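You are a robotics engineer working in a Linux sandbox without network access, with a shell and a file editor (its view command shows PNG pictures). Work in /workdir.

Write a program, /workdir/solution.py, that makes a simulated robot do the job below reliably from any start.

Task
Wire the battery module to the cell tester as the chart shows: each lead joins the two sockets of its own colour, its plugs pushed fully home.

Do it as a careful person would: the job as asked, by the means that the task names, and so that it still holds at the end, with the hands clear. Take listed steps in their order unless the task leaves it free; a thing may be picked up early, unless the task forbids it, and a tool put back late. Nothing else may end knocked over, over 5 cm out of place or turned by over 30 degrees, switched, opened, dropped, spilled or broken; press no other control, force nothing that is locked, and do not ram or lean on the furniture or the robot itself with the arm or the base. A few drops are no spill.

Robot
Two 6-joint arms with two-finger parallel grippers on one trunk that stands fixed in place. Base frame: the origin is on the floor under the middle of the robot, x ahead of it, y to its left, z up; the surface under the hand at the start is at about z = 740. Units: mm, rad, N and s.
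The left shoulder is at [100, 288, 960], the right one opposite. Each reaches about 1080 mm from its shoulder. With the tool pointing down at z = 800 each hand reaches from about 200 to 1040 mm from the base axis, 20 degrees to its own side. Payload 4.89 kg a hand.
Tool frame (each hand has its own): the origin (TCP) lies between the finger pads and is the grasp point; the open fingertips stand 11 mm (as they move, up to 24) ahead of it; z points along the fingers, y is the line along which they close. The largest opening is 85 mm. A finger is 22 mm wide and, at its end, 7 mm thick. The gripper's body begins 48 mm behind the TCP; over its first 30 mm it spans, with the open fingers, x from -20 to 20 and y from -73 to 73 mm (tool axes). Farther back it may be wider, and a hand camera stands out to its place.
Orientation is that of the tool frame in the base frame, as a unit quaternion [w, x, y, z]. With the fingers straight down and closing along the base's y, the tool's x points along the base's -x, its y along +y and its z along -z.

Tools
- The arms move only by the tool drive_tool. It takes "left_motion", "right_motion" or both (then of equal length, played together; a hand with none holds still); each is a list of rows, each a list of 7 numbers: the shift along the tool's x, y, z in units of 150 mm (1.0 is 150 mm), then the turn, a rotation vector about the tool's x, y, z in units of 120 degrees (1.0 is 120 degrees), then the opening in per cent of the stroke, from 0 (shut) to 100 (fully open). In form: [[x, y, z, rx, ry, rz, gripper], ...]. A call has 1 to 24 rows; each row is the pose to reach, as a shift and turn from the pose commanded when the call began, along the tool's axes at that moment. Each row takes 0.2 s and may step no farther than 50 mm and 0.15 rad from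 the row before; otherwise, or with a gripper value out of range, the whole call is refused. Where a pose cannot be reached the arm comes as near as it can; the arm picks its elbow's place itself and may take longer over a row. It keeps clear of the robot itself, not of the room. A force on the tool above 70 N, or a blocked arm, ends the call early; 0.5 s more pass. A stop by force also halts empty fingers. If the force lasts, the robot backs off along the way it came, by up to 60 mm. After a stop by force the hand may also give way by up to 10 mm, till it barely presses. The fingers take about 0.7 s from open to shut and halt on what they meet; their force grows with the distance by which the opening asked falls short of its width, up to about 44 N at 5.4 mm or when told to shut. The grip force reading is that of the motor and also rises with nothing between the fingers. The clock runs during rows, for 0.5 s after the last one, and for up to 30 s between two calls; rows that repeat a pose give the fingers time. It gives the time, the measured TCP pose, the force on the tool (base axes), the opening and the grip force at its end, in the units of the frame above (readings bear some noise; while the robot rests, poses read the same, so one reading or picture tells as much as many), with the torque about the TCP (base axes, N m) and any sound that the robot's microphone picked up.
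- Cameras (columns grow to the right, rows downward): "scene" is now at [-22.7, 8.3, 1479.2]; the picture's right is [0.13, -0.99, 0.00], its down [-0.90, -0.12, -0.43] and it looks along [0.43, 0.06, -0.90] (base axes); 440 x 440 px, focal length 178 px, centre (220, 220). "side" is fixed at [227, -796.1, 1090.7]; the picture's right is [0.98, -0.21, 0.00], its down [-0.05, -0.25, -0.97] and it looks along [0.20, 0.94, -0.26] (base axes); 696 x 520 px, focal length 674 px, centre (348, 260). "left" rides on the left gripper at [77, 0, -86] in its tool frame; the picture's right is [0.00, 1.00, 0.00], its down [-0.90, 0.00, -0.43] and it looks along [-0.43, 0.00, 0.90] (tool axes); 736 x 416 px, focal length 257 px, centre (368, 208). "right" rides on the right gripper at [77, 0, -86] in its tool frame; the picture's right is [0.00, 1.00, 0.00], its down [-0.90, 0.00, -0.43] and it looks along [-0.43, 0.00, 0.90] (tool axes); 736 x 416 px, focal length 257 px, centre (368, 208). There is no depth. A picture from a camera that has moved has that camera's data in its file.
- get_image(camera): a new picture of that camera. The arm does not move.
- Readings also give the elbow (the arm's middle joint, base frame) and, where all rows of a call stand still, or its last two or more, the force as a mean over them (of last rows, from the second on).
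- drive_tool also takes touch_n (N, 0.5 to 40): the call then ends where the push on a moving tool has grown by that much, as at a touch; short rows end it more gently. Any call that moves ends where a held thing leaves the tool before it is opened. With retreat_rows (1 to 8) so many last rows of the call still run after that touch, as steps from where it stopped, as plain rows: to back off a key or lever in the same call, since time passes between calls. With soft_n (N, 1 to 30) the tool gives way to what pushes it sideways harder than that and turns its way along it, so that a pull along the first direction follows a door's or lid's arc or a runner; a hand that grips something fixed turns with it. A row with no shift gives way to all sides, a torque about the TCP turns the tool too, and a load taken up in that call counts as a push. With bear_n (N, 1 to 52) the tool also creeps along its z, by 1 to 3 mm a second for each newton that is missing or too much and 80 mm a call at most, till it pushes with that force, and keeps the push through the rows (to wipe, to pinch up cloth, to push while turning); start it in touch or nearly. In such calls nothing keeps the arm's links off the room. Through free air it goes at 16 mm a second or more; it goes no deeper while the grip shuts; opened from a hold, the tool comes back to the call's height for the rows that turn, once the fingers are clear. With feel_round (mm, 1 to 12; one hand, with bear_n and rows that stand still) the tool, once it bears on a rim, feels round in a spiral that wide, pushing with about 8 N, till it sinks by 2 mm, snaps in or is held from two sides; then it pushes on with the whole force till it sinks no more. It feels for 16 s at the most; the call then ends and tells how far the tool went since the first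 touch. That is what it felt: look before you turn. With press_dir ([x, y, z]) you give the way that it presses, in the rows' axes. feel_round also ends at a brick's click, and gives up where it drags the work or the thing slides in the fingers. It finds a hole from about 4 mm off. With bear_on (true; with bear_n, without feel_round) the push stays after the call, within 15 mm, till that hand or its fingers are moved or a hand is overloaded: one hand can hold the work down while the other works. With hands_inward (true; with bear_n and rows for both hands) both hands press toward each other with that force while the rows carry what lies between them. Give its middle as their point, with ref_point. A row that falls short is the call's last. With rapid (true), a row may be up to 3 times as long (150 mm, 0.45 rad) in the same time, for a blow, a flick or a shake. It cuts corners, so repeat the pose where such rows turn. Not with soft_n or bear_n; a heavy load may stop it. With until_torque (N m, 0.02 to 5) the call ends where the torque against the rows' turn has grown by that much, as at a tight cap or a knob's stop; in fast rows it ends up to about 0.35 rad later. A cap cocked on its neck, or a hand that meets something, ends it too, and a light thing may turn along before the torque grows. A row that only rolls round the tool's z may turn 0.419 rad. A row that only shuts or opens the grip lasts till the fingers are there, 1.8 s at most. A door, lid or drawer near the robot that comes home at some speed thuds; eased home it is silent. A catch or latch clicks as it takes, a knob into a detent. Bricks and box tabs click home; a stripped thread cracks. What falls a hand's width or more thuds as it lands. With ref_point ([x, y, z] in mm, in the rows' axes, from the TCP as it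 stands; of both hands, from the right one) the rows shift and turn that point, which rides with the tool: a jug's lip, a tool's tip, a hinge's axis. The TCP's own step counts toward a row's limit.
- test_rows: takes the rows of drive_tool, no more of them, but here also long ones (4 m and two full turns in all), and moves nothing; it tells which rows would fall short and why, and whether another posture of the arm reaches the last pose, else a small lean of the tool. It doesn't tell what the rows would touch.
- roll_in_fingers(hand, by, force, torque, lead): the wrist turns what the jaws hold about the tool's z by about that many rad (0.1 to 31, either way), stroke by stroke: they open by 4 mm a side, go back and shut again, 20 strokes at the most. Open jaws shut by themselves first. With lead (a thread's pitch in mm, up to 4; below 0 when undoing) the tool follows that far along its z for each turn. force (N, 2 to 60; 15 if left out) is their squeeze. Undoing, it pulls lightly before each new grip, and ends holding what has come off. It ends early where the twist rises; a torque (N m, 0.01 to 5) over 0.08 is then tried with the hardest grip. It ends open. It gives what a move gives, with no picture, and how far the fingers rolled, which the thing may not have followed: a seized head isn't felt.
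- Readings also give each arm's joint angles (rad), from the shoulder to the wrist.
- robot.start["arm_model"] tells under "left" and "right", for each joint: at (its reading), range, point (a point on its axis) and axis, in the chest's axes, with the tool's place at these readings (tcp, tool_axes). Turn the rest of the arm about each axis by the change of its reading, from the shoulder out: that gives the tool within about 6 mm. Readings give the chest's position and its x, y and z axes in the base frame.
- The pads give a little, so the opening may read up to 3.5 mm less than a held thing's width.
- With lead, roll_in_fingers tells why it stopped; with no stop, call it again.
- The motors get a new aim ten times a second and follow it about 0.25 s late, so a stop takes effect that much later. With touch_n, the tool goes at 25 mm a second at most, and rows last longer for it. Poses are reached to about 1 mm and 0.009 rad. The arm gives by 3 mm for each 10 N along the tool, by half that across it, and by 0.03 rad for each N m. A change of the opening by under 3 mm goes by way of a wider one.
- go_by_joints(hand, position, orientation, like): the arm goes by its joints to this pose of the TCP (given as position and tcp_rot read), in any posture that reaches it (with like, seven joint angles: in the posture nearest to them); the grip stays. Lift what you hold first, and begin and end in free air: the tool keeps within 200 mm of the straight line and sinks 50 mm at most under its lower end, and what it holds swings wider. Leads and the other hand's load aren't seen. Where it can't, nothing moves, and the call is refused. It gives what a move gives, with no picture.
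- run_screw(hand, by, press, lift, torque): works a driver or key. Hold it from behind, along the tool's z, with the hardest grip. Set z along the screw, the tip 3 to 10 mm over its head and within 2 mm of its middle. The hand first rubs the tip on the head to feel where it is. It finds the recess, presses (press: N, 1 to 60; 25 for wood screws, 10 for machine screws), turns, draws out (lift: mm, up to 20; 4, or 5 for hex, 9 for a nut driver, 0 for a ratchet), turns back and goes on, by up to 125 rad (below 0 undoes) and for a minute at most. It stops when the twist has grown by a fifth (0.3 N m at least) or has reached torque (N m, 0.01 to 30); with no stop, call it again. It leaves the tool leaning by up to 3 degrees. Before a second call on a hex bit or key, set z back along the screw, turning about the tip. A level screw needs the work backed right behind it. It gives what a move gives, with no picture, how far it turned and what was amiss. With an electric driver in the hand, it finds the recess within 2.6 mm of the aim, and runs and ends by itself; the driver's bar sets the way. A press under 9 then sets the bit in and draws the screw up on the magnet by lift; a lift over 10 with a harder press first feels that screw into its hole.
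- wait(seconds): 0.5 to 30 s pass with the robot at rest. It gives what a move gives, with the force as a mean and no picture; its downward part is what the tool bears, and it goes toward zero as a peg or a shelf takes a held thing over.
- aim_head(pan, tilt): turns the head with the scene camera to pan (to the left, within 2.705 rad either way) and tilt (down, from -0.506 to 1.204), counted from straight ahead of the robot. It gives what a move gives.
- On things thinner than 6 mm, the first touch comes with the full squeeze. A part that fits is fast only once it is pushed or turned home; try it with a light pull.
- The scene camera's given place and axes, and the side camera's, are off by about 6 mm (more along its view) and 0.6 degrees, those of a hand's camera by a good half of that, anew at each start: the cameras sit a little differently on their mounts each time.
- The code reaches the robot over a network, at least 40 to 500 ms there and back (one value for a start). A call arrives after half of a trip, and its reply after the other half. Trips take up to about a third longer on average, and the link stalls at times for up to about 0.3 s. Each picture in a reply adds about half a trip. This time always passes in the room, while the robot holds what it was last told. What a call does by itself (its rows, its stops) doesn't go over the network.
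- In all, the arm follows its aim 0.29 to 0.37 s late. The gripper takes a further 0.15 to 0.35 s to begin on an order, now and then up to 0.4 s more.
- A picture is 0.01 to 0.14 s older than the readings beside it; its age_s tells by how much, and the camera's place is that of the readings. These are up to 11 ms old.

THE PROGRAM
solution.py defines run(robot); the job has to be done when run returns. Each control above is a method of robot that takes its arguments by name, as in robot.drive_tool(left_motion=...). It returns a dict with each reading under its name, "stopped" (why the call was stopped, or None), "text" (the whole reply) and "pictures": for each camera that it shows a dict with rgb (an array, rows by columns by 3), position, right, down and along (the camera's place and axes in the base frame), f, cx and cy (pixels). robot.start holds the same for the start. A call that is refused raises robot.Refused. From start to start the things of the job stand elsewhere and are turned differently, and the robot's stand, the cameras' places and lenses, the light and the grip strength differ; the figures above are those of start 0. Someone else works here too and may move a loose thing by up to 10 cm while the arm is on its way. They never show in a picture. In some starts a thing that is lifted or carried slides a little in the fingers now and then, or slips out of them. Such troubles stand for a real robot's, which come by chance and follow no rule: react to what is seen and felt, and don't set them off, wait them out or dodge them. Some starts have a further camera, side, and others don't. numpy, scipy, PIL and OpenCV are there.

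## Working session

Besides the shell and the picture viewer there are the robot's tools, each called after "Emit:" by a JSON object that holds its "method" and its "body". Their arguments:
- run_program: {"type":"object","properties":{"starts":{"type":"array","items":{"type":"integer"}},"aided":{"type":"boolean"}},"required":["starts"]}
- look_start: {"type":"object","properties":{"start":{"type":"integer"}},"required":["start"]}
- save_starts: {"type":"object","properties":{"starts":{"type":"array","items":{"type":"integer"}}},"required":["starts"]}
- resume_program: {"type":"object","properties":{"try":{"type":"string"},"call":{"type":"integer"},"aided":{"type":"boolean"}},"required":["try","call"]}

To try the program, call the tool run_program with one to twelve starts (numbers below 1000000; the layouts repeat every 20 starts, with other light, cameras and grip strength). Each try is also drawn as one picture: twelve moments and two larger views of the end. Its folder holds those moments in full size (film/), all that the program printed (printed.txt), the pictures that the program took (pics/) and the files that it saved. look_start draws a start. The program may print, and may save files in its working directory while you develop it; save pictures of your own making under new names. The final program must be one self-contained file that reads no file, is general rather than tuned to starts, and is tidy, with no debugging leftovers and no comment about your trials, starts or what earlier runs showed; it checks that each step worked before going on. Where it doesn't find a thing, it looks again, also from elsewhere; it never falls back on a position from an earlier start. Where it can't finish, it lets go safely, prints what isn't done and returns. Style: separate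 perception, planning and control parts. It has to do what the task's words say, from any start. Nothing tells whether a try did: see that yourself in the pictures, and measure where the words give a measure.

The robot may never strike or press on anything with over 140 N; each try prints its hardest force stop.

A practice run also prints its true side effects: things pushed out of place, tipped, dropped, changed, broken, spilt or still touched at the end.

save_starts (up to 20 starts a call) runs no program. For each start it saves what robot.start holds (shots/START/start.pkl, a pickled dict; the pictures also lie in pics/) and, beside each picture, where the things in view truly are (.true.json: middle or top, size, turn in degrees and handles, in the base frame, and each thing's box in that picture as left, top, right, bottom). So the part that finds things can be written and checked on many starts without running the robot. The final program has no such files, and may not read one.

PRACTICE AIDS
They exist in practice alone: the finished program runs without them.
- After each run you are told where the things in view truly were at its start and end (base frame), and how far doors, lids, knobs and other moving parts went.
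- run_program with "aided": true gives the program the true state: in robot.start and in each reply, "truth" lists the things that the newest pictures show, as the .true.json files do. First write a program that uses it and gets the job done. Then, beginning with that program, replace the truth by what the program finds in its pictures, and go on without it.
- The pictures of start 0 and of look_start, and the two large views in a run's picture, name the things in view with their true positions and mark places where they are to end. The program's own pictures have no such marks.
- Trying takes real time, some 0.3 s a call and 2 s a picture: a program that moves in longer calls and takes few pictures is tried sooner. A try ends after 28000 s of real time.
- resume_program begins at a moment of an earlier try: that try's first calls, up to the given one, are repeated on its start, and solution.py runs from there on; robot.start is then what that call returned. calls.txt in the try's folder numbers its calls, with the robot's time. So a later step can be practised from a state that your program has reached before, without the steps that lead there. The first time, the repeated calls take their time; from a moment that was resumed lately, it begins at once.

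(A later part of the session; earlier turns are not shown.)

```bash
cd /workdir; cat src/p3.py
```

```text
# ------------------------------------------------------------------------------------------------
# Planning
# ------------------------------------------------------------------------------------------------

GRASP_TILT = np.radians(12)
PLUG_OPENING = 20.0
CABLE_OPENING = 15.0
WIDEST_YAW = np.radians(125)

# Each arm turns about an upright axis; low over the bench its wrist can't come nearer to it than this.
SHOULDER_AXIS = np.array([60.0, 420.0])
NEAREST_REACH = 280.0
HAND_LENGTH = 240.0


@dataclass
class Hold:
    """How a plug sits in the fingers: its centre in tool axes, and the tilt that makes it level."""
    colour: str
    offset: np.ndarray
    tilt: float

    @classmethod
    def of(cls, plug, position, axes):
        pin = axes.T @ plug.axes[:, 0]
        return cls(plug.colour, axes.T @ (plug.centre - position) * [1, 0, 1], np.arctan2(pin[2], -pin[0]))

    def plug(self, position, axes):
        return Plug(self.colour, position + axes @ self.offset, axes @ tool_axes(0, self.tilt).T)

    def pose_for(self, plug):
        """The tool's pose that puts the plug level at another plug's place and yaw."""
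        axes = tool_axes(plug.yaw, self.tilt)
        return plug.centre - axes @ self.offset, axes


@dataclass
class Pull:
    """Grip a cable at spot, clear of the avoided leads; lift it, carry it to goal and lay it down."""
    spot: np.ndarray
    yaw: float
    lift: float
    goal: np.ndarray
    turn: float
    avoided: list


class Belt:
    """The part of the bench that finished cables hang over."""

    def __init__(self, survey, colours):
        points = []
        for colour in colours:
            sockets = np.array([panel.socket(colour) for panel in survey.panels])
            cloud = survey.cloud(colour)[0]
            near = np.linalg.norm(cloud[:, None] - sockets, axis=2).sum(1) < LEAD_LENGTH + 50
            crowd = cKDTree(cloud).query_ball_point(cloud, 10.0, return_length=True) >= 5
            points += [sockets, cloud[near & crowd]]
        self.outline = cv2.convexHull(np.vstack(points)[:, :2].astype(np.float32)) if points else None

    def clearance(self, point):
        """How far outside the belt a point is; negative inside."""
        if self.outline is None:
            return np.inf
        return -cv2.pointPolygonTest(self.outline, (float(point[0]), float(point[1])), True)


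def shoulder_distance(point, sign):
    return np.linalg.norm(point[:2] - SHOULDER_AXIS * [1, sign])


def lead_order(places, panels, surveys):
    """Leads in the middle first, before cables cover them, but none before a lead that lies on it.

    The lead with the longest loop comes last in any case. surveys: one of the left half, one of the right.
    """
    middle = np.mean([panel.centre for panel in panels], 0)
    aside = {colour: places.get(colour, middle)[1] - middle[1] for colour in COLOURS}
    last = min(COLOURS, key=lambda c: np.linalg.norm(panels[0].socket(c) - panels[1].socket(c)))
    order = sorted(other_colours(last), key=lambda colour: abs(aside[colour]))
    for lower, upper in itertools.combinations(list(order), 2):
        survey = surveys[0] if aside[lower] + aside[upper] > 0 else surveys[1]
        if order.index(upper) > order.index(lower) and survey.lies_over(upper, lower):
            order.remove(upper)
            order.insert(order.index(lower), upper)
    return order + [last]


def next_connection(plugs, devices, panels):
    """The left plug goes to the left device, so the lead doesn't twist; the longer way first."""
    pairs = zip(sorted(plugs, key=lambda p: -p.centre[1]), sorted(devices, key=lambda d: -panels[d].centre[1]))
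    return max(pairs, key=lambda pair: abs((pair[0].centre - panels[pair[1]].socket(pair[0].colour))[1]))


def plug_grasp(plug, bench_z, raised=0.0):
    """The tool's pose with the fingertips astride a plug's body."""
    tilt = GRASP_TILT + plug.pitch
    axes = tool_axes(plug.yaw, tilt)
    tips = plug.point(-1.0)
    tips[2] = max(tips[2] - 3.5, bench_z + 1.3 + FINGER_HALF_WIDTH * abs(np.sin(tilt))) + raised
    return tips - FINGER_REACH * axes[:, 2], axes


def cable_grasp(spot, yaw, bench_z):
    return np.array([*spot[:2], max(spot[2] - 8.0, bench_z - 0.5) + FINGER_REACH]), tool_axes(yaw)


def hand_clears_devices(position, axes, panels):
    fingers = lattice([-11, 11], [-18, 18], [FINGER_REACH, 0])
    links = lattice([-20, 20], [-42, 0, 42], [-20, -40])
    body = lattice([-20, 20], [-66, -33, 33, 66], [-62, -80])
    wrist = np.array([[*(39 * spoke), z] for spoke in circle(12) for z in (-75, -95, -120)])
    camera = lattice([55, 100], [-46, 0, 46], [-68, -100])
    hand = np.vstack([part.reshape(-1, 3) for part in (fingers, links, body, wrist, camera)])
    return not any(panel.covers(position + hand @ axes.T, 4.0).any() for panel in panels)


def finger_space(position, axes, opening):
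    """Points that the fingers pass on their way down, and how far to the side each one lies."""
    yaw = bearing(axes[:, 1]) - np.pi / 2
    lean = axes[:, 2] @ heading(yaw)
    local = lattice(np.arange(-25.0, 26, 2), np.arange(-30.0, 31, 2), np.arange(0.0, 56, 2)).reshape(-1, 3)
    ahead, aside, above = local.T
    local = local[(abs(aside) <= opening / 2 + 8 + 0.2 * above) & (above >= lean * ahead - 1.5)
                  & (ahead <= 12 + max(-lean, 0) * above) & (ahead >= -12 - max(lean, 0) * above)]
    return position + FINGER_REACH * axes[:, 2] + local @ level_axes(yaw).T, abs(local[:, 1])


def other_colours(colour):
    return [c for c in COLOURS if c != colour]


def can_reach_plug(plug, survey):
    return (plug.misfit < 0.3 and abs(plug.yaw) < WIDEST_YAW and abs(plug.pitch) < 0.45
            and hand_clears_devices(*plug_grasp(plug, survey.bench_z), survey.panels))


def free_plug_grasp(plug, survey):
    """A grasp with nothing in the fingers' way and no cable over the plug, or None."""
    over = lattice(np.arange(-20.0, 38, 2), np.arange(-6.0, 7, 2), np.arange(9.0, 56, 2)).reshape(-1, 3)
    over = plug.place(over[:, :1] * [1, 0, 0]) + (over * [0, 1, 1]) @ level_axes(plug.yaw).T
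    covered = survey.occupied(over, other_colours(plug.colour)).sum()
    for raised in (0.0, 3.5):
        grasp = plug_grasp(plug, survey.bench_z, raised)
        points, aside = finger_space(*grasp, PLUG_OPENING)
        covered + survey.blocked(points[aside > 9]).sum() and print("  clutter", raised, covered, survey.blocked(points[aside > 9]).sum())  # dev
        if covered + survey.blocked(points[aside > 9]).sum() < 8:
            return grasp
    return None


def cable_is_free(survey, spot, yaw, avoided):
    grasp = cable_grasp(spot, yaw, survey.bench_z)
    points, _ = finger_space(*grasp, CABLE_OPENING)
    points = points[points[:, 2] > survey.bench_z + 1]
    return hand_clears_devices(*grasp, survey.panels) and survey.blocked(points, avoided).sum() < 4


def cable_spots(survey, plug, avoided):
    """Straight, free stretches of a plug's cable: place, way to the plug and distance along."""
    points, along = survey.trace(plug)
    tried = np.zeros(len(points), bool)
    for k in np.flatnonzero((along > 42) & (along < 280)):
        distances = np.linalg.norm(points - points[k], axis=1)
        stretch = distances < 14
        if tried[k] or stretch.sum() < 7 or np.ptp(along[stretch]) < 18:
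            continue
        tried |= distances < 6
        slope, spot = np.polyfit(along[stretch] - along[k], points[stretch], 1)
        scatter = (points[stretch] - spot) @ leftward(bearing(slope))
        if scatter.std() < 2.2 and np.hypot(*slope[:2]) > 0.6:
            if cable_is_free(survey, spot, wrap(2 * bearing(slope)) / 2, avoided):
                yield spot, bearing(-slope), along[k]


def place_cost(survey, belt, colour, centre, yaw):
    """How bad a place is for a plug: under the belt, on other things, near the edge or hard to reach."""
    patch = lattice(np.arange(-30.0, 40, 4), np.arange(-24.0, 25, 4), [0.0]).reshape(-1, 3) @ level_axes(yaw).T
    patch += [*centre[:2], survey.bench_z + 3]
    inside = max(16 - belt.clearance(centre + PIN_TIP * heading(yaw)), 30 - belt.clearance(centre), 0)
    crowded = survey.blocked(patch, other_colours(colour)) | ~(survey.on_mat(patch) | survey.occupied(patch, [colour]))
    inland = centre[0] - survey.edge
    cramped = NEAREST_REACH + 55 - min(shoulder_distance(centre, sign) for sign in (1, -1))
    near_device = any(panel.covers(centre, 70.0) for panel in survey.panels)
    return (1.5 * inside + 250 * crowded.mean() + 0.5 * max(100 - inland, 0) + 4 * max(55 - inland, 0)
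            + 0.5 * max(cramped, 0) + 40 * near_device)


def within_reach_of(anchors, point, length):
    return all(np.linalg.norm((point - anchor)[:2]) < length for anchor in anchors)


def pulled_pose(plug, spot, goal, turn):
    """Where a pull leaves a plug: a short end of cable moves with the fingers, a long one trails."""
    carried = level_axes(turn) @ (plug.centre - spot)
    trailing = bearing(carried + plug.centre - goal)
    swing = wrap(trailing - bearing(carried)) * ramp(np.linalg.norm(carried), 40.0, 150.0)
    return goal + level_axes(swing) @ carried, bearing(carried) + swing


def plan_pull(survey, belt, plug, anchors, avoided, under_belt, failed_spots):
    """Draw a plug into the open by its cable; anchors are the sockets that hold the lead's other end."""
    def rank(stretch):
        tried = any(np.linalg.norm(stretch[0] - spot) < 15 for spot in failed_spots)
        return tried, under_belt * -min(belt.clearance(stretch[0]), 22.0)

    lengths = np.arange(30.0 if plug.misfit < 1 else 75.0, 200.0, 15.0)
    for spot, yaw, distance in sorted(cable_spots(survey, plug, avoided), key=rank):
        if under_belt and belt.clearance(spot) < 0 and not failed_spots:
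            continue
        turn = np.clip(yaw, -1.0, 1.0) - yaw if distance < 80 else 0.0
        turn = float(np.clip(turn, -1.6, 1.6))
        options = []
        for way, length in itertools.product(np.radians(np.arange(-165, 181, 15)), lengths):
            goal = spot - length * heading(way)
            if (not within_reach_of(anchors, goal, LEAD_LENGTH - distance - 25) or goal[0] < max(235, survey.edge - 40)
                    or belt.clearance(goal) < 0 or any(panel.covers(goal, 60.0) for panel in survey.panels)):
                continue
            cost = place_cost(survey, belt, plug.colour, *pulled_pose(plug, spot, goal, turn))
            cost += 3 * max(25 - belt.clearance(goal), 0) + 0.3 * max(survey.edge + 20 - goal[0], 0)
            options.append((cost + 8 * abs(wrap(way - yaw)) + 0.05 * length, goal))
        if options:
            goal = min(options, key=lambda option: option[0])[1]
            grip_yaw = wrap(2 * (yaw + turn / 2)) / 2 - turn / 2
            lift = 14.0 if belt.clearance(spot) > 14 else survey.bench_z + 72 - spot[2]
            return Pull(spot, grip_yaw, lift, goal, turn, avoided)
    return None


def plan_rest(survey, belt, plug, anchors):
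    """A free place on the mat near a plug, to lay it down again."""
    yaw = float(np.clip(plug.yaw, -1.0, 1.0))
    places = plug.centre + lattice(np.arange(-150.0, 31, 15), np.arange(-90.0, 91, 15), [0.0]).reshape(-1, 3)
    places = [p for p in places if p[0] > 260 and within_reach_of(anchors, p, LEAD_LENGTH - 70)] + [plug.centre]
    place = min(places, key=lambda p: place_cost(survey, belt, plug.colour, p, yaw)
                + 0.05 * np.linalg.norm(p - plug.centre))
    return Plug(plug.colour, np.array([*place[:2], survey.bench_z + BODY_HALF[2]]), level_axes(yaw))
```

```bash
cd /workdir; cat src/p4.py
```

```text
# ------------------------------------------------------------------------------------------------
# Control
# ------------------------------------------------------------------------------------------------

TRAVEL_HEIGHT = 905.0
CARRY_HEIGHT = 27.0


class Trouble(Exception):
    """A step didn't work; the hand lets go, backs off and looks again."""


class Arm:
    """One arm with its gripper and camera. aim is the commanded pose, position the measured one."""

    def __init__(self, robot, side):
        self.robot, self.side = robot, side
        self.sign = 1 if side == "left" else -1
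        self.mount = None
        self._read(robot.start)
        self.aim, self.aim_axes = self.position, self.axes
        self.opening = min(self.gap, 85.0) if self.gap > 14 else 0.0

    def _read(self, reply):
        self.position = np.array(reply[self.side + "_position"], float)
        w, x, y, z = reply[self.side + "_tcp_rot"]
        self.axes = Rotation.from_quat([x, y, z, w]).as_matrix()
        self.force = np.array(reply[self.side + "_force"], float)
        self.gap = float(reply[self.side + "_finger_gap"])

    def drive(self, position=None, axes=None, opening=None, step=45.0, hold=0, loaded=False, **options):
        """Go straight to a pose, by step a row; returns why the move was stopped, or None."""
        goal = self.aim if position is None else np.asarray(position, float)
        goal_axes = self.aim_axes if axes is None else axes
        self.opening = self.opening if opening is None else opening
        while True:
            shift = self.aim_axes.T @ (goal - self.aim)
            turn = Rotation.from_matrix(self.aim_axes.T @ goal_axes).as_rotvec()
            count = int(np.ceil(max(np.linalg.norm(shift) / step, np.linalg.norm(turn) / 0.14, 1)))
            shares = np.minimum(np.arange(1, min(count + hold, 24) + 1) / count, 1.0)
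            rows = [[*(shift * s / 150), *(turn * s / np.radians(120)), self.opening / 0.85] for s in shares]
            reply = self.robot.drive_tool(**{self.side + "_motion": np.array(rows).tolist()}, **options)
            self._read(reply)
            if reply["stopped"] or "bear_n" in options:
                self.aim, self.aim_axes = self.position, self.axes
                return reply["stopped"]
            self.aim = self.aim + self.aim_axes @ shift * shares[-1]
            self.aim_axes = self.aim_axes @ Rotation.from_rotvec(turn * shares[-1]).as_matrix()
            if shares[-1] == 1:
                break
        if not loaded:
            error = self.position - self.aim
            drift = Rotation.from_matrix(self.axes @ self.aim_axes.T).as_rotvec()
            if np.linalg.norm(error) > 8 or np.linalg.norm(drift) > 0.08:
                self.aim, self.aim_axes = self.position, self.axes
                return "the pose is out of reach"
            self.aim = self.aim + 0.4 * error
            self.aim_axes = Rotation.from_rotvec(0.3 * drift).as_matrix() @ self.aim_axes
        return None

    def move(self, *pose, **options):
        stopped = self.drive(*pose, **options)
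        if stopped:
            raise Trouble(stopped)

    def creep(self, position, axes=None, step=5.0):
        """A slow move that ends in Trouble if the tool meets or tugs at anything."""
        self.move(position, axes, step=step, touch_n=4.0)

    def settle_at(self, position, axes, tolerance=0.7):
        for _ in range(4):
            self.move(position, axes, step=6)
            if np.all(abs(self.position - position) < tolerance):
                break

    def grip(self, opening):
        self.drive(opening=opening, hold=1, loaded=True)

    def rise(self, height=TRAVEL_HEIGHT):
        """Go straight up, feeling for a hooked cable on the first part."""
        if self.aim[2] < 850:
            self.creep([*self.aim[:2], min(height, 850.0)], step=8)
        if self.aim[2] < height - 5:
            self.move([*self.aim[:2], height])

    def travel(self, position, axes, opening=None):
        """Go to a pose by way of a height that clears the devices."""
        self.rise()
        yaws = [bearing(a[:, 1]) - np.pi / 2 for a in (self.aim_axes, axes)]
        above = np.array([*position[:2], max(position[2], TRAVEL_HEIGHT)])
        if abs(wrap(yaws[0]) - wrap(yaws[1])) > 2.8:
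            self.move((self.aim + above) / 2, tool_axes())
        self.move(above, axes, opening=opening)
        if position[2] < TRAVEL_HEIGHT:
            self.move(position, axes, step=20)

    def park(self):
        self.rise(950.0)
        self.move([380, 540 * self.sign, 1040], tool_axes(), opening=85.0)

    def look(self):
        self._read(self.robot.wait(seconds=0.5))
        view = View(self.robot.get_image(camera=self.side)["pictures"][self.side], self.mount)
        view.hide_gripper(self.position, self.axes, self.gap)
        return view

    def holds_plug(self):
        return 9.5 < self.gap < 13.8


class Job:
    """The wiring job: what is known of the bench, and the steps that change it."""

    def __init__(self, robot):
        self.robot = robot
        self.arms = [Arm(robot, "left"), Arm(robot, "right")]
        self.arm = None
        self.panels = []
        self.bench_z = BENCH_Z
        self.edge = None
        self.shifts = itertools.cycle((0.0, 18.0, -18.0))
        self.places = {}
        self.seated = set()
        self.on_top = set()
        self.failed_spots = []

    @property
    def middle(self):
        return np.mean([panel.centre for panel in self.panels], 0)

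    def use(self, arm):
        if self.arm not in (None, arm):
            self.arm.park()
        self.arm = arm

    def use_nearer_arm(self, *wrist_places):
        def effort(arm):
            distances = [shoulder_distance(place, arm.sign) for place in wrist_places]
            return max(distances) + 40 * max(NEAREST_REACH - min(distances), 0) - 110 * (arm is self.arm)

        self.use(min(self.arms, key=effort))

    # -- Looking

    def set_up(self):
        """Calibrate each hand's camera on the device on its side, and plan the order of the leads."""
        for arm in self.arms:
            arm.park()
        for device, arm in enumerate(self.arms):
            self.use(arm)
            self.calibrate_camera(device)
        self.bench_z = self.middle[2] - SOCKET_HEIGHT
        surveys = []
        for arm in self.arms[::-1]:
            self.use(arm)
            surveys.insert(0, self.survey(self.middle[1] + 150 * arm.sign))
        for colour in COLOURS:
            centres = [plug.centre for survey in surveys for plug in survey.loose_plugs(colour)[:2]]
            if centres:
                self.places[colour] = np.mean(centres, 0)
        return lead_order(self.places, self.panels, surveys)

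    def find_devices(self):
        """Roughly where the two socket rows are, the left one first."""
        panels = []
        for x, y in itertools.product((410, 480, 340), (100, 0, 200, -100)):
            self.arm.travel([x, y * self.arm.sign, 980], tool_axes(0, 0.3), 85.0)
            for found in find_panels(self.arm.look(), BENCH_Z + SOCKET_HEIGHT):
                panels = [p for p in panels if np.linalg.norm(p.centre - found.centre) > 150] + [found]
            if len(panels) >= 2:
                return sorted(panels[-2:], key=lambda panel: -panel.centre[1])
        raise Trouble("the module and the tester weren't found")

    def calibrate_camera(self, device):
        """Find the camera's true mount and a device's pose from seven views of its sockets."""
        arm = self.arm
        for attempt in range(4):
            if attempt or not self.panels:
                self.panels[device:] = self.find_devices()[device:]
            panel = self.panels[device]
            views = []
            for back, aside, up, *angles in ((120, 0, 150, 0, 15, 0), (90, 45, 95, -32, 20, 0),
                                             (100, 0, 80, 0, 42, 22), (90, -45, 95, 32, 20, 0),
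                                             (100, 0, 80, 0, 42, -22), (75, 0, 60, 0, 20, 0),
                                             (95, 0, 110, 0, 0, 0)):
                arm.move(panel.centre + level_axes(panel.yaw) @ [-back, aside + 8 * attempt, up],
                         tool_axes(*(np.radians(angles) + [panel.yaw, 0, 0])))
                views.append(arm.look())
                if len(views) == 1:
                    panel = search_panel(views[0], panel) or panel
            solved = calibrate(views, panel)
            if solved is not None:
                arm.mount, self.panels[device] = solved
                return
        raise Trouble("the sockets couldn't be measured")

    def survey(self, y):
        """Look at the bench round y from three places, and update the devices' poses."""
        y += next(self.shifts)
        views = []
        for back, aside, up, tilt in ((170, 55, 145, 0), (170, -55, 145, 0), (235, 0, 122, 10)):
            position = [self.middle[0] - back, y + aside * self.arm.sign, self.middle[2] + up]
            self.arm.travel(position, tool_axes(0, np.radians(tilt)), 85.0)
            views.append(self.arm.look())
        for device, panel in enumerate(self.panels):
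            follow = follow_panel if abs(panel.centre[1] - y) < 200 else track_panel
            found = follow(views, panel)
            if found is not None and np.linalg.norm(found.centre - panel.centre) > 2:
                print("  device moved", device, found.centre - panel.centre, found.yaw - panel.yaw)  # dev
                self.panels[device] = found
        if self.edge is None:
            self.edge = front_edge(views, self.middle)
            print("edge", self.edge)  # dev
        return Survey(views, self.panels, self.bench_z, self.edge)

    def find_ends(self, colour):
        """Survey where a lead was last seen, then along its cable or elsewhere, until its plugs show.

        A plug that stays hidden is given as a guess, to be drawn out by its cable.
        """
        offsets = [self.places.get(colour, self.middle)[1] - self.middle[1]]
        offsets += sorted((-240, 0, 240), key=lambda offset: abs(offset - offsets[0]))
        guessed = False
        while offsets:
            offset = np.clip(offsets.pop(0), -260, 260)
            self.use_nearer_arm(self.middle + [-150, offset, 0])
            survey = self.survey(self.middle[1] + offset)
            plugs = survey.loose_plugs(colour)
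            print("ends", colour, *[(*p.centre, p.yaw, p.pitch, p.misfit) for p in plugs])  # dev
            if len(plugs) != len(self.open_devices(colour)):
                for device in (0, 1):
                    self.note_depth(survey.views, device, colour)
            wanted = len(self.open_devices(colour))
            if len(plugs) >= wanted:
                return survey, plugs[:wanted]
            guess = survey.hidden_plug(colour, plugs + self.seated_plugs(colour))
            print("  guess", guess and (*guess.centre, guess.yaw))  # dev
            if guess is not None and guessed:
                return survey, [guess]
            if guess is not None:
                guessed = True
                offsets.insert(0, np.mean([plug.centre[1] for plug in plugs + [guess] * 2]) - self.middle[1])
        raise Trouble("a plug wasn't found")

    def note_depth(self, views, device, colour):
        """Note from pictures whether a socket holds its plug; returns how far that is in, or None."""
        depth = plug_depth(views, self.panels[device], colour)
        if depth:
            self.seated.add((colour, device))
        elif depth is not None:
            self.seated.discard((colour, device))
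        return depth

    def open_devices(self, colour):
        return [device for device in (0, 1) if (colour, device) not in self.seated]

    def seated_plugs(self, colour):
        return [seated_plug(self.panels[device], colour) for device in (0, 1) if (colour, device) in self.seated]

    def anchors(self, colour):
        return [plug.point(BODY_HALF[0]) for plug in self.seated_plugs(colour)]

    # -- Handling cables and plugs

    def draw_out(self, survey, belt, plug):
        """Move a plug that can't be picked into the open, by its cable."""
        others = other_colours(plug.colour)
        pull = None
        for avoided in (others, [colour for colour in others if self.anchors(colour)]):
            pull = pull or plan_pull(survey, belt, plug, self.anchors(plug.colour), avoided,
                                     plug.colour not in self.on_top, self.failed_spots)
        print("pull", plug.centre, belt.clearance(plug.centre), pull and (*pull.spot, pull.yaw, pull.lift, *pull.goal[:2], pull.turn), pull and len(pull.avoided))  # dev
        self.failed_spots.append(plug.centre if pull is None else pull.spot)
        if pull is None:
            raise Trouble("the cable has no free stretch")
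        self.use_nearer_arm(pull.spot, pull.goal)
        arm = self.arm
        position, axes = cable_grasp(pull.spot, pull.yaw, self.bench_z)
        arm.travel([*position[:2], self.bench_z + 100], axes, CABLE_OPENING)
        survey.views.append(arm.look())
        if not cable_is_free(survey, pull.spot, pull.yaw, pull.avoided):
            raise Trouble("something lies beside the cable")
        arm.move(position + 8 * UP, axes, step=12)
        if arm.drive(position, axes, step=2, touch_n=3.0, loaded=True):
            arm.move(arm.aim + 0.5 * UP, loaded=True)
        arm.grip(0.0)
        print("  cable", arm.gap, arm.position - position)  # dev
        if not 0.9 < arm.gap < 8.0:
            raise Trouble("the fingers missed the cable")
        arm.creep(arm.aim + pull.lift * UP)
        arm.creep([*pull.goal[:2], arm.aim[2]], tool_axes(pull.yaw + pull.turn))
        arm.drive([*pull.goal[:2], self.bench_z + FINGER_REACH + 3], step=6, touch_n=3.0)
        arm.grip(CABLE_OPENING)
        arm.rise()
        self.failed_spots.clear()

    def pick(self, survey, plug):
        """Grip a plug where it lies; None if a closer look shows something in the way."""
        arm = self.arm
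        position, axes = plug_grasp(plug, self.bench_z)
        arm.travel([*position[:2], self.bench_z + 100], axes, PLUG_OPENING)
        near = arm.look()
        survey.views.append(near)
        lying = Plug(plug.colour, np.array([*plug.centre[:2], self.bench_z + BODY_HALF[2]]), level_axes(plug.yaw))
        free, lying = fit_plug(survey.views, plug, ANY_POSE), fit_plug([near], lying, ON_BENCH)
        if free is None or lying is None:
            raise Trouble("the plug is out of sight")
        raised = free.centre[2] - lying.centre[2]
        flat = raised < 1.0 or (raised < 2.5 and abs(free.pitch) < 0.11)
        seen = lying if flat else fit_plug([near], free, NEARBY)
        print("pick", plug.colour, lying.centre[:2], lying.yaw, lying.misfit, "free", free.centre - lying.centre, free.pitch, free.misfit, flat)  # dev
        if seen is None or seen.misfit > 0.3 or np.linalg.norm(seen.centre - plug.centre) > 8:
            raise Trouble("the plug is no longer where it was")
        grasp = free_plug_grasp(seen, survey)
        if grasp is None:
            return None
        position, axes = grasp
        arm.move(position + 16 * UP, axes, step=15)
        arm.drive(position, axes, step=4, touch_n=4.0)
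        if arm.position[2] > position[2] + 5:
            raise Trouble("the fingers met something on the way down")
        arm.grip(0.0)
        hold = Hold.of(seen, arm.position, arm.axes)
        print("  grip", arm.gap, arm.position - position)  # dev
        if not arm.holds_plug():
            raise Trouble("the fingers didn't close on the plug alone")
        return hold

    def socket_pose(self, hold, device, depth):
        return hold.pose_for(seated_plug(self.panels[device], hold.colour, depth))

    def carry(self, hold, device):
        """Bring the held plug in front of its socket, aiming by a fresh look at the device."""
        arm = self.arm
        position, axes = self.socket_pose(hold, device, -22)
        arm.creep([*arm.aim[:2], position[2] + CARRY_HEIGHT], step=8)
        height = CARRY_HEIGHT
        for _ in range(4):
            position, axes = self.socket_pose(hold, device, -22)
            arm.creep(position + height * UP, axes, step=10)
            before, panel = self.panels[device], follow_panel([arm.look()], self.panels[device])
            if panel is None:
                print("  panel hidden", height)  # dev
                height += 20
                continue
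            print("  panel", (panel.centre - before.centre)[:2], panel.yaw - before.yaw)  # dev
            self.panels[device] = panel
            if np.linalg.norm(panel.socket(hold.colour) - before.socket(hold.colour)) < 6:
                break
        else:
            raise Trouble("the sockets aren't where they were")
        arm.creep(*self.socket_pose(hold, device, -8), step=8)
        slip = slip_in_hand(arm.look(), hold.plug(arm.position, arm.axes))
        if abs(slip) > 2.5 or not arm.holds_plug():
            raise Trouble("the plug has slid in the fingers")

    def enter(self, hold, device):
        """Set the pin into its hole, feeling round for it if it meets the front instead."""
        arm = self.arm
        inward = heading(self.panels[device].yaw)
        at_front, axes = self.socket_pose(hold, device, 0)
        arm.settle_at(at_front - 3 * inward, axes)
        arm.move(at_front + 6 * inward, axes, step=3, loaded=True)
        print("  enter", (arm.position - at_front) @ level_axes(self.panels[device].yaw), arm.force)  # dev
        if -arm.force @ inward < 7.5:
            return
        arm.look()  # dev
        touched = arm.position
        arm.move(touched + 1.5 * inward, loaded=True)
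        arm.drive(hold=1, bear_n=13.0, feel_round=5.0, press_dir=(axes.T @ inward).tolist())
        print("  felt", (arm.position - at_front) @ level_axes(self.panels[device].yaw), arm.force)  # dev
        arm.look()  # dev
        if (arm.position - touched) @ inward < 8:
            arm.move(arm.position - 14 * inward, step=4)
            raise Trouble("the pin didn't find its hole")

    def push_home(self, hold, device):
        """Push the held plug on until it stands firm, and let it go."""
        arm = self.arm
        inward = heading(self.panels[device].yaw)
        way = (self.socket_pose(hold, device, HOME_DEPTH + 6)[0] - arm.aim) @ inward
        for length in (max(way, 5), 3, 4, 4):
            arm.move(arm.aim + length * inward, step=3, loaded=True)
            print("  push", (arm.position - self.socket_pose(hold, device, 0)[0]) @ inward, arm.force)  # dev
            if -arm.force @ inward > 16:
                break
        arm.move(arm.position, step=3, loaded=True)
        arm.grip(PLUG_OPENING)
        arm.rise(850.0)

    def push_again(self, colour, device, depth):
        """Grip a plug that stands out of its socket and push it home."""
        plug = seated_plug(self.panels[device], colour, depth)
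        position, axes = plug_grasp(plug, self.bench_z)
        self.arm.travel(position + 45 * UP, axes, PLUG_OPENING)
        self.arm.creep(position, axes)
        self.arm.grip(0.0)
        if not self.arm.holds_plug():
            raise Trouble("the fingers didn't close on the plug alone")
        self.push_home(Hold.of(plug, self.arm.position, self.arm.axes), device)

    def lay_down(self, hold, rest):
        """Take the held plug back to the bench and let it go."""
        arm = self.arm
        position, axes = hold.pose_for(rest)
        height = max(arm.aim[2], position[2] + SOCKET_HEIGHT + CARRY_HEIGHT - BODY_HALF[2])
        arm.creep([*arm.aim[:2], height])
        arm.creep([*position[:2], height], axes, step=10)
        arm.drive(position + UP, axes, step=5, touch_n=3.0)
        arm.grip(PLUG_OPENING)
        arm.rise()

    def let_go(self):
        """Open the fingers and rise; where a cable hangs on the hand, slip out sideways."""
        arm = self.arm
        if arm.opening < CABLE_OPENING:
            arm.grip(PLUG_OPENING)
        for aside in (15, -30, 15):
            low = arm.aim
            try:
                return arm.rise()
            except Trouble:
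                arm.drive(low, step=6)
                arm.drive(low + [-8, aside, 0], opening=30.0, step=4, touch_n=3.0)
        return arm.rise()

    # -- The job

    def work_on(self, colour):
        """One step toward having a lead wired: free a plug, or plug one in."""
        survey, plugs = self.find_ends(colour)
        if not plugs:
            return
        self.places[colour] = np.mean([plug.centre for plug in plugs], 0)
        belt = Belt(survey, [c for c in COLOURS if not self.open_devices(c)])
        for plug in plugs:
            covered = colour not in self.on_top and belt.clearance(plug.centre) < 12
            if covered or not can_reach_plug(plug, survey):
                self.draw_out(survey, belt, plug)
                return
        plug, device = next_connection(plugs, self.open_devices(colour), self.panels)
        position, axes = plug_grasp(plug, self.bench_z)
        self.use_nearer_arm(position - HAND_LENGTH * axes[:, 2], self.panels[device].socket(colour))
        hold = self.pick(survey, plug)
        if hold is None:
            self.draw_out(survey, belt, plug)
            return
        self.on_top.add(colour)
        try:
            self.carry(hold, device)
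            self.enter(hold, device)
        except Trouble as trouble:
            print("!", trouble, self.arm.gap, self.arm.position, self.arm.force)  # dev
            self.arm.look()  # dev
            if self.arm.holds_plug():
                self.lay_down(hold, plan_rest(survey, belt, plug, self.anchors(colour)))
            raise
        self.push_home(hold, device)
        self.seated.add((colour, device))
        view = self.arm.look()
        self.panels[device] = follow_panel([view], self.panels[device]) or self.panels[device]
        self.note_depth([view], device, colour)

    def attempt(self, step, *arguments):
        try:
            step(*arguments)
            return True
        except Trouble as trouble:
            print(f"A step went wrong: {trouble}")
            self.let_go()
            return False

    def wire_lead(self, colour):
        """Work on a lead until it is wired, or for as long as that gets on."""
        self.failed_spots.clear()
        outcomes = []
        while self.open_devices(colour) and len(outcomes) < 14 and outcomes[-5:] != [False] * 5:
            outcomes.append(self.attempt(self.work_on, colour))

    def inspect(self, device):
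        """Look at all five sockets of a device; returns the plugs that stand out, with their depths."""
        panel = self.panels[device]
        self.use_nearer_arm(panel.centre)
        views = []
        for aside in (35, -35):
            position = panel.centre + level_axes(panel.yaw) @ [-40, aside, 88]
            self.arm.travel(position, tool_axes(panel.yaw), 85.0)
            views.append(self.arm.look())
        self.panels[device] = follow_panel(views, panel) or panel
        depths = {colour: self.note_depth(views, device, colour) for colour in COLOURS}
        return [(colour, device, depth) for colour, depth in depths.items() if depth and depth < HOME_DEPTH - 3.2]

    def wire(self):
        """Wire, inspect and mend until all is right; returns what isn't done."""
        order = self.set_up()
        print(order, list(self.places))  # dev
        proud = []
        for _ in range(3):
            for plug in proud:
                self.attempt(self.push_again, *plug)
            for colour in order:
                self.wire_lead(colour)
            proud = self.inspect(0) + self.inspect(1)
            if len(self.seated) == 2 * len(COLOURS) and not proud:
                break
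        self.survey(self.middle[1])  # dev
        print("panels", *[(*p.centre, p.yaw) for p in self.panels])  # dev
        return ([f"the {c} plug isn't in the {DEVICES[d]}" for c in COLOURS for d in self.open_devices(c)]
                + [f"the {c} plug isn't fully home in the {DEVICES[d]}" for c, d, _ in proud])


def run(robot):
    job = Job(robot)
    try:
        left_over = job.wire()
    except (Trouble, robot.Refused) as trouble:
        left_over = [f"the wiring was given up: {trouble}"]
    try:
        if job.arm is not None:
            job.let_go()
            job.arm.park()
    except (Trouble, robot.Refused) as trouble:
        left_over.append(f"the hand isn't clear: {trouble}")
    print("Not done: " + "; ".join(left_over) if left_over else "All five leads are wired.")
```

```bash
cd /workdir; cat dev/harness.py; cat dev/build.sh; cat dev/common.py; cat dev/t16.py; cat dev/t15.py; cat dev/t10.py; cat dev/chk.py; ls runs
```

```text
# ---- dev harness
import pickle as _pk, builtins as _b, traceback as _tb, time as _tm, zlib as _z
_out = None
_rec = []
def _f(x):
    if isinstance(x, (float, np.floating)): return f"{x:.2f}".replace("0.", ".") if abs(x) < 1 else f"{x:.1f}" if abs(x) < 100 else f"{x:.0f}"
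    if isinstance(x, (tuple, list, np.ndarray)): return "(" + " ".join(_f(y) for y in x) + ")"
    return str(x)
def print(*a, **k):
    if a and a[0] != "calibration": a = [_f(x) for x in a]
    if _out: _b.print(f"[{len(_rec)}]", *a, file=_out, flush=True)
    else: _b.print(f"[{len(_rec)}]", *a)
class _Rec:
    def __init__(s, r): s._r = r; s.start = r.start; s.Refused = r.Refused
    def __getattr__(s, n):
        def f(**k):
            o = getattr(s._r, n)(**k); _rec.append((n, k, o)); return o
        return f
_run = run
def run(robot):
    global _out
    _out = open("out.txt", "w"); np.set_printoptions(suppress=True, linewidth=200, legacy="1.25")
    t = _tm.time()
    try: _run(_Rec(robot))
    except Exception: print(_tb.format_exc()); _b.print("CRASH")
    print("real", round(_tm.time() - t), "cpu", round(_tm.process_time()))
    _pk.dump((robot.start, _rec), open("rec.pkl", "wb"))
cd /workdir; cat src/p1.py src/p2.py src/p3.py src/p4.py dev/harness.py > solution.py; python3 -c "import solution"; rm -rf __pycache__
import re,pickle,time,sys,glob,json
for _f in (1,2,3,4): exec(compile(open(f'/workdir/src/p{_f}.py').read(),f'src/p{_f}.py','exec'))
np.set_printoptions(suppress=True,linewidth=200,legacy="1.25")
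PIN = turned_part((14, 1.8), (27, 2.0), (32, 1.5), (PIN_TIP, 0.7))
def draw(im,v,plug,col=(255,0,255),s=1):
    for part in (BODY,RELIEF,PIN):
        h=cv2.convexHull(((v.project(plug.centre+part@plug.axes.T)+.5)*s-.5).astype(np.float32))
        cv2.polylines(im,[np.round(h*16).astype(np.int32)],True,col,1,cv2.LINE_AA,4)
class Run:
    def __init__(s,d):
        d=glob.glob('/workdir/runs/'+d)[0] if not d.startswith('/') else d
        s.start,s.rec=pickle.load(open(d+'/rec.pkl','rb')); s.M={}; s.panels=[]
        s.log=open(d+'/out.txt').read()
        cal=[np.array(re.search(r'calibration \d+ \[(.*)\]',l)[1].split(),float) for l in open(d+'/out.txt') if 'calibration' in l]
        for side,c,o in zip(('left','right'),cal[-2:],(('black','blue','green','yellow','red'),('black','red','blue','green','yellow'))):
            s.M[side]=c[4:]; s.panels.append(Panel(c[:3],c[3],o))
        s.P=[i+1 for i,r in enumerate(s.rec) if r[0]=='get_image']; s.bench=np.mean([p.centre[2] for p in s.panels])-45
    def view(s,i):
        i=max(k for k in s.P if k<=i)
        side,p=list(s.rec[i-1][2]['pictures'].items())[0]; rd=s.rec[i-2][2]; q=list(rd[side+'_tcp_rot'])
        v=View(p,s.M[side]); v.rgb=p['rgb']; v.tcp=np.array(rd[side+'_position']); v.tool=Rotation.from_quat(q[1:]+q[:1]).as_matrix(); v.gap=rd[side+'_finger_gap']; v.i=i
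        v.hide_gripper(v.tcp,v.tool,v.gap); return v
    def survey(s,i,n=3):
        vs=[s.view(k) for k in [k for k in s.P if k<=i][-n:]]
        if not hasattr(s,'edge'):
            c=int(re.search(r'\[(\d+)\] \(\w+ \w+ \w+ \w+ \w+\)',s.log)[1]); s.setup=c
            s.edge=front_edge([s.view(k) for k in [k for k in s.P if k<=c][-6:]],np.mean([p.centre for p in s.panels],0))
        return Survey(vs,[track_panel(vs,p) or p for p in s.panels],s.bench,s.edge)
RGB={'black':(255,255,255),'blue':(0,255,255),'green':(160,255,0),'yellow':(255,150,0),'red':(255,0,200)}
def save(ims,cols,name='a'):
    while len(ims)%cols: ims.append(0*ims[0])
    cv2.imwrite(f'/workdir/dev/{name}.png',np.vstack([np.hstack(ims[r:r+cols]) for r in range(0,len(ims),cols)])[...,::-1])
# offline: re-plan recorded pulls
exec(open('/workdir/dev/common.py').read())
ims=[]
for a in sys.argv[1:]:
    r,i,c=a.split(':'); R=Run(r); S=R.survey(int(i)); done=[]; cnt={}
    for l in R.log.splitlines():
        k=int(re.match(r'\[(\d+)',l)[1]); m=re.search(r'ends (\w+)',l)
        if k>int(i): break
        if m: cur=m[1]
        if ' enter ' in l: cnt[cur]=cnt.get(cur,0)+1
    done=[k for k,v in cnt.items() if v>=2]; B=Belt(S,done); ps=S.loose_plugs(c)[:2]
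    if len(ps)<2:
        g=S.hidden_plug(c,ps); ps=[g] if g else ps
    im=np.zeros((440,560,3),np.uint8); m=np.mean([p.centre for p in S.panels],0); y0=ps[0].centre[1]
    P=lambda p:(int(280-(p[1]-y0)),int(30-(p[0]-m[0])))
    for k in COLOURS:
        for p,rad in zip(*S.cloud(k)): cv2.circle(im,P(p),int(rad>3.6),RGB[k],-1)
    if B.outline is not None: cv2.polylines(im,[np.array([P(p) for p in B.outline[:,0]])],True,(80,80,160))
    for pl in ps:
        cv2.arrowedLine(im,P(pl.point(-14)),P(pl.point(33)),(255,0,0),1)
        if B.clearance(pl.centre)<12 or not can_reach_plug(pl,S) or free_plug_grasp(pl,S) is None:
            t=time.time(); pull=None
            for av in (other_colours(c),done): pull=pull or plan_pull(S,B,pl,[],av,True,[])
            print(a,pl.centre.round(),round(pl.misfit,2),pull and (pull.spot.round(),pull.goal.round(),round(pull.turn,2),len(pull.avoided)),round(time.time()-t,1))
            if pull:
                cv2.arrowedLine(im,P(pull.spot),P(pull.goal),(255,255,0),2); cv2.circle(im,P(pulled_pose(pl,pull.spot,pull.goal,pull.turn)[0]),6,(255,0,0),2)
            break
    cv2.line(im,P([S.edge,900]),P([S.edge,-900]),(90,90,90)); cv2.putText(im,a,(5,14),0,.5,(255,0,255),1); ims.append(im)
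save(ims,3)
# offline: loose plugs at all recorded surveys against the count that was open
exec(open('/workdir/dev/common.py').read())
import builtins
def fmt(p): return f"({p.centre[0]:.0f},{p.centre[1]:.0f},{p.centre[2]:.0f} y{p.yaw:.2f} p{p.pitch:.2f} m{p.misfit:.2f})"
ds=sorted(glob.glob('/workdir/runs/'+sys.argv[1]+'*'),key=lambda d:int(d.split('start')[-1]))[int(sys.argv[2])::2]
tot=bad=0
for d in ds:
    R=Run(d); n={}; seat={c:0 for c in COLOURS}; cur=None
    for l in R.log.splitlines():
        m=re.match(r'\[(\d+)\] ends (\w+)',l)
        if ' enter ' in l: seat[cur]+=1
        if m:
            cur=m[2]; n[cur]=n.get(cur,0)+1
            if n[cur]>7: continue
            S=R.survey(int(m[1])); ps=S.loose_plugs(cur); want=2-seat[cur]; tot+=1
            if len(ps)!=want or any(p.misfit>.15 or abs(p.yaw)>2 for p in ps):
                bad+=1; g=S.hidden_plug(cur,ps+[seated_plug(p,cur) for p in S.panels if seat[cur] and plug_depth(S.views,p,cur)]) if len(ps)<want else None
                print(d[-10:],m[1],cur,'want',want,'y',round(S.views[2].position[1]),*map(fmt,ps),'guess '+fmt(g) if g else '',flush=True)
print(tot,bad)
exec(open('/workdir/dev/common.py').read())
R=Run(sys.argv[1]); S=R.survey(int(sys.argv[2])); c=sys.argv[3]
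pts=S.cloud(c)[0]
for l in S._lumps(c)[:14]:
    f=S._plug_at(c,l,pts[np.linalg.norm(pts-l,axis=1)<30])
    print(l.round(), None if f is None else (f.centre.round(),round(f.yaw,2),round(f.pitch,2),round(f.misfit,2),S._is_lead_end(f,[])))
# chk.py runprefix: digest of the logs
import sys,glob,re
for d in sorted(glob.glob(f'/workdir/runs/{sys.argv[1]}*'),key=lambda d:int(d.split('start')[-1])):
    L=open(d+'/out.txt').read().splitlines()
    dep=[re.findall(r'depth \w+ (\S+) (\S+)',l)[0] for l in L if ' depth ' in l][-10:]
    print('==',d.split('/')[-1],'picks',sum(' pick ' in l for l in L),'pulls',sum('] pull' in l for l in L),L[-1],'|',L[-2][:150]); print('   depths',*[a for a,b in dep],'worst misfit',max([b for a,b in dep],key=float,default=None))
    for l in L:
        sl=re.search(r'slip \((\S+) (\S+)\)',l)
        if (sl and abs(float(sl[1]))>1.6) or re.search(r'\] !|Trying|went wrong|guess|felt|hidden|False$|Traceback|Error|File "',l) or ('moved' in l and max(abs(float(x)) for x in re.search(r'\((.*)\)',l)[1].split())>6): print('  ',l[:170])
002_start0
003_start0
003_start11
003_start14
003_start16
003_start28
003_start3
004_start0
005_start0
005_start3
006_start0
006_start3
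007_start1
007_start2
007_start4
007_start5
007_start6
007_start7
008_start10
008_start12
008_start13
008_start15
008_start17
008_start18
008_start19
008_start31
008_start34
008_start36
008_start8
008_start9
```

```bash
cd /workdir; python3 dev/chk.py 008 | cut -c1-200; cat dev/t13.py dev/m.py dev/t11.py; history | tail
```

```text
== 008_start8 picks 10 pulls 4 [544] real 880 cpu 78 | [544] All five leads are wired.
   depths 18.8 17.2 17.3 17.7 17.7 18.6 16.7 17.4 18.0 17.5 worst misfit .04
   [392] Trying again: stopped in row 15 (right hand): the force on the tool changed by as much as was asked; the commanded pose now lies on the row's line, as far along as 
== 008_start9 picks 14 pulls 12 [662] real 1297 cpu 118 | [662] All five leads are wired.
   depths 20.0 17.4 17.7 17.8 17.9 19.1 16.7 17.6 18.0 18.0 worst misfit .05
   [318] Trying again: the cable has no free stretch
   [329] Trying again: the cable has no free stretch
   [342] Trying again: the cable has no free stretch
   [353] Trying again: the cable has no free stretch
   [366] Trying again: the cable has no free stretch
   [385] Trying again: the fingers missed the cable
   [401] Trying again: the cable has no free stretch
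   [412] Trying again: the cable has no free stretch
   [428] Trying again: the fingers missed the cable
== 008_start10 picks 10 pulls 3 [514] real 866 cpu 73 | [514] All five leads are wired.
   depths 19.5 17.4 17.4 17.5 17.8 18.9 16.9 17.3 17.8 17.9 worst misfit .05
== 008_start12 picks 13 pulls 7 [624] real 938 cpu 87 | [624] All five leads are wired.
   depths 19.9 17.3 17.7 18.0 18.1 19.6 16.9 17.8 17.7 17.6 worst misfit .05
   [252]   slip (-2.1 -.21) .02
   [341] Trying again: the pose is out of reach
== 008_start13 picks 11 pulls 12 [637] real 1372 cpu 113 | [637] All five leads are wired.
   depths 19.3 18.0 16.9 17.6 17.9 19.0 17.4 17.1 17.9 17.9 worst misfit .04
   [248] Trying again: the cable has no free stretch
   [257] Trying again: the cable has no free stretch
   [266] Trying again: the cable has no free stretch
   [275] Trying again: the cable has no free stretch
   [284] Trying again: the cable has no free stretch
   [293] Trying again: the cable has no free stretch
   [302] Trying again: the cable has no free stretch
== 008_start15 picks 11 pulls 6 [595] real 930 cpu 83 | [595] All five leads are wired.
   depths 19.7 16.9 18.2 18.1 18.3 20.2 16.7 17.8 18.4 18.3 worst misfit .07
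== 008_start17 picks 11 pulls 6 [701] real 1420 cpu 145 | [701] All five leads are wired.
   depths 20.7 17.2 17.2 17.5 18.1 20.1 16.8 16.9 17.8 18.1 worst misfit .06
   [274] Trying again: a plug wasn't found
   [314] Trying again: a plug wasn't found
   [354] Trying again: the cable has no free stretch
== 008_start18 picks 11 pulls 4 [550] real 858 cpu 77 | [550] All five leads are wired.
   depths 19.6 17.3 17.7 17.6 17.8 19.0 17.2 17.4 18.0 18.1 worst misfit .05
== 008_start19 picks 8 pulls 40 [933] real 1971 cpu 272 | [933] Not done: the black plug isn't in the module; the black plug isn't in the tester
   depths 38.1 18.9 17.5 18.5 17.6 38.4 17.6 17.3 17.9 18.3 worst misfit .86
   [353] Trying again: the cable has no free stretch
   [382] Trying again: the cable has no free stretch
   [391] Trying again: the cable has no free stretch
   [409] Trying again: the cable has no free stretch
   [418] Trying again: the cable has no free stretch
   [436] Trying again: the cable has no free stretch
   [454] Trying again: the cable has no free stretch
   [472] Trying again: the cable has no free stretch
   [490] Trying again: the cable has no free stretch
   [499] Trying again: the cable has no free stretch
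   [517] Trying again: the cable has no free stretch
   [526] Trying again: the cable has no free stretch
   [674] Trying again: the cable has no free stretch
   [683] Trying again: the cable has no free stretch
   [692] Trying again: the cable has no free stretch
   [701] Trying again: the cable has no free stretch
   [710] Trying again: the cable has no free stretch
   [719] Trying again: the cable has no free stretch
   [728] Trying again: the cable has no free stretch
   [737] Trying again: the cable has no free stretch
   [746] Trying again: the cable has no free stretch
   [755] Trying again: the cable has no free stretch
   [764] Trying again: the cable has no free stretch
   [773] Trying again: the cable has no free stretch
   [803] Trying again: the cable has no free stretch
   [812] Trying again: the cable has no free stretch
   [821] Trying again: the cable has no free stretch
   [830] Trying again: the cable has no free stretch
   [839] Trying again: the cable has no free stretch
   [848] Trying again: the cable has no free stretch
   [857] Trying again: the cable has no free stretch
   [866] Trying again: the cable has no free stretch
   [875] Trying again: the cable has no free stretch
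   [884] Trying again: the cable has no free stretch
   [893] Trying again: the cable has no free stretch
   [902] Trying again: the cable has no free stretch
== 008_start31 picks 11 pulls 5 [608] real 1318 cpu 88 | [608] All five leads are wired.
   depths 17.1 17.9 16.5 17.4 17.8 18.9 17.4 16.8 17.7 17.7 worst misfit .05
== 008_start34 picks 10 pulls 3 [525] real 868 cpu 83 | [525] All five leads are wired.
   depths 20.5 17.2 17.4 17.6 17.8 19.5 16.6 17.0 17.3 18.1 worst misfit .06
== 008_start36 picks 9 pulls 8 [1921] real 3005 cpu 618 | [1921] Not done: the black plug isn't in the module; the black plug isn't in the tester
   depths 38.4 17.7 17.7 17.4 17.7 38.4 16.7 17.9 18.0 18.7 worst misfit .87
   [325] Trying again: a plug wasn't found
   [365] Trying again: a plug wasn't found
   [405] Trying again: a plug wasn't found
   [445] Trying again: a plug wasn't found
   [485] Trying again: a plug wasn't found
   [525] Trying again: a plug wasn't found
   [565] Trying again: a plug wasn't found
   [605] Trying again: a plug wasn't found
   [645] Trying again: a plug wasn't found
   [685] Trying again: a plug wasn't found
   [725] Trying again: a plug wasn't found
   [765] Trying again: a plug wasn't found
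   [1012] Trying again: a plug wasn't found
   [1052] Trying again: a plug wasn't found
   [1092] Trying again: a plug wasn't found
   [1112] Trying again: the cable has no free stretch
   [1150] Trying again: the cable has no free stretch
   [1236] Trying again: a plug wasn't found
   [1276] Trying again: a plug wasn't found
   [1316] Trying again: a plug wasn't found
   [1356] Trying again: a plug wasn't found
   [1396] Trying again: a plug wasn't found
   [1451] pick black (336 159) 1.6 .88 free (1.7 .46 3.5) -.85 .40 False
   [1451] Trying again: the plug is no longer where it was
   [1491] Trying again: a plug wasn't found
   [1531] Trying again: a plug wasn't found
   [1571] Trying again: a plug wasn't found
   [1611] Trying again: a plug wasn't found
   [1651] Trying again: the cable has no free stretch
   [1689] Trying again: a plug wasn't found
   [1729] Trying again: a plug wasn't found
   [1769] Trying again: a plug wasn't found
   [1809] Trying again: a plug wasn't found
   [1849] Trying again: a plug wasn't found
   [1889] Trying again: a plug wasn't found
exec(open('/workdir/dev/common.py').read())
ims=[]
for r in sys.argv[1:]:
    r,*i=r.split(':'); R=Run(r); R.survey(200); S=R.survey(int(i[0]) if i else R.setup); print(r,R.setup,R.edge)
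    im=np.zeros((480,736,3),np.uint8); m=np.mean([p.centre for p in S.panels],0)
    P=lambda p:(int(368-(p[1]-m[1])*.8),int(60-(p[0]-m[0])*1.1))
    for c in COLOURS:
        for p,rad in zip(*S.cloud(c)): cv2.circle(im,P(p),int(rad>3.6),RGB[c],-1)
        for pl in S.loose_plugs(c): cv2.arrowedLine(im,P(pl.point(-14)),P(pl.point(33)),(255,0,0),1); cv2.putText(im,f'{pl.misfit:.2f}',P(pl.centre+[0,-10,0]),0,.4,RGB[c],1)
    cv2.line(im,P([S.edge,900]),P([S.edge,-900]),(90,90,90)); cv2.putText(im,r,(5,18),0,.55,(255,0,255),2); ims.append(im)
save(ims,2)
# m.py cols run:call ... : montage over several runs
exec(open('/workdir/dev/common.py').read())
ims=[];Rs={}
for a in sys.argv[2:]:
    r,i=a.split(':'); R=Rs.setdefault(r,None) or Run(r); Rs[r]=R; v=R.view(int(i)); im=v.rgb[::-1,::-1].copy(); cv2.putText(im,f'{r} {v.i}',(5,18),0,.55,(255,0,255),2); ims.append(im)
save(ims,int(sys.argv[1]))
exec(open('/workdir/dev/common.py').read())
ims=[];Rs={}
for a in sys.argv[1:]:
    r,i=a.split(':'); R=Rs.get(r) or Run(r); Rs[r]=R; v=R.view(int(i)); m=v.maps
    im=np.dstack([m['black']*255,m['black']*255,m['black']*255])*~v.hidden[...,None]
    im=im*.8+np.dstack([v.bulk*90,m['dull']*50,m['mat']*70]); im=np.clip(im,0,255).astype(np.uint8)[::-1,::-1].copy()
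    cv2.putText(im,f'{r} {v.i}',(5,18),0,.55,(255,0,255),2); ims.append(im)
save(ims,2)
```

```bash
cd /workdir; python3 dev/m.py 2 008_start17:590 008_start15:476 008_start19:333 008_start13:248; for a in "008_start17 590 red" "008_start15 476 red" "008_start19 333 black" "008_start13 248 black"; do echo $a; python3 dev/t10.py $a; done
```

```text
008_start17 590 red
[462.   0. 746.] (array([457.,  -2., 744.]), 0.14, 0.07, 0.22, True)
[293. 159. 743.] (array([296., 160., 743.]), 0.65, -0.05, 0.04, True)
[438.  -3. 748.] (array([456.,  -2., 744.]), 0.13, 0.05, 0.21, True)
[239. 109. 739.] (array([238., 107., 741.]), -2.22, -0.07, 0.56, False)
008_start15 476 red
[338. 131. 743.] (array([338., 130., 744.]), 0.13, -0.01, 0.04, True)
[439. -45. 745.] (array([434., -45., 745.]), -0.05, 0.07, 0.16, True)
[414. -44. 746.] (array([433., -45., 745.]), -0.06, 0.07, 0.16, True)
008_start19 333 black
[455.  56. 750.] (array([461.,  59., 745.]), 0.57, -0.01, 0.09, True)
[550. 468. 756.] (array([548., 472., 756.]), 2.44, 0.52, 0.27, False)
[541. 457. 765.] (array([546., 462., 756.]), -1.04, -0.21, 0.24, False)
[465.  76. 780.] (array([475.,  80., 772.]), 0.84, -0.19, 0.29, False)
[ 646. -381.  753.] (array([ 661., -394.,  748.]), 1.11, 1.31, 0.37, False)
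[589. 470. 739.] None
008_start13 248 black
[602. 189. 756.] (array([611., 186., 750.]), 0.08, -0.06, 0.06, True)
[577. 306. 744.] (array([576., 306., 745.]), -0.05, 0.04, 0.04, True)
[642. 617. 763.] (array([645., 616., 760.]), -1.29, 0.12, 0.17, False)
[659. 632. 748.] (array([637., 629., 753.]), 2.5, -0.15, 0.17, False)
[581. 424. 787.] (array([608., 464., 750.]), 2.81, -0.21, 0.2, False)
```

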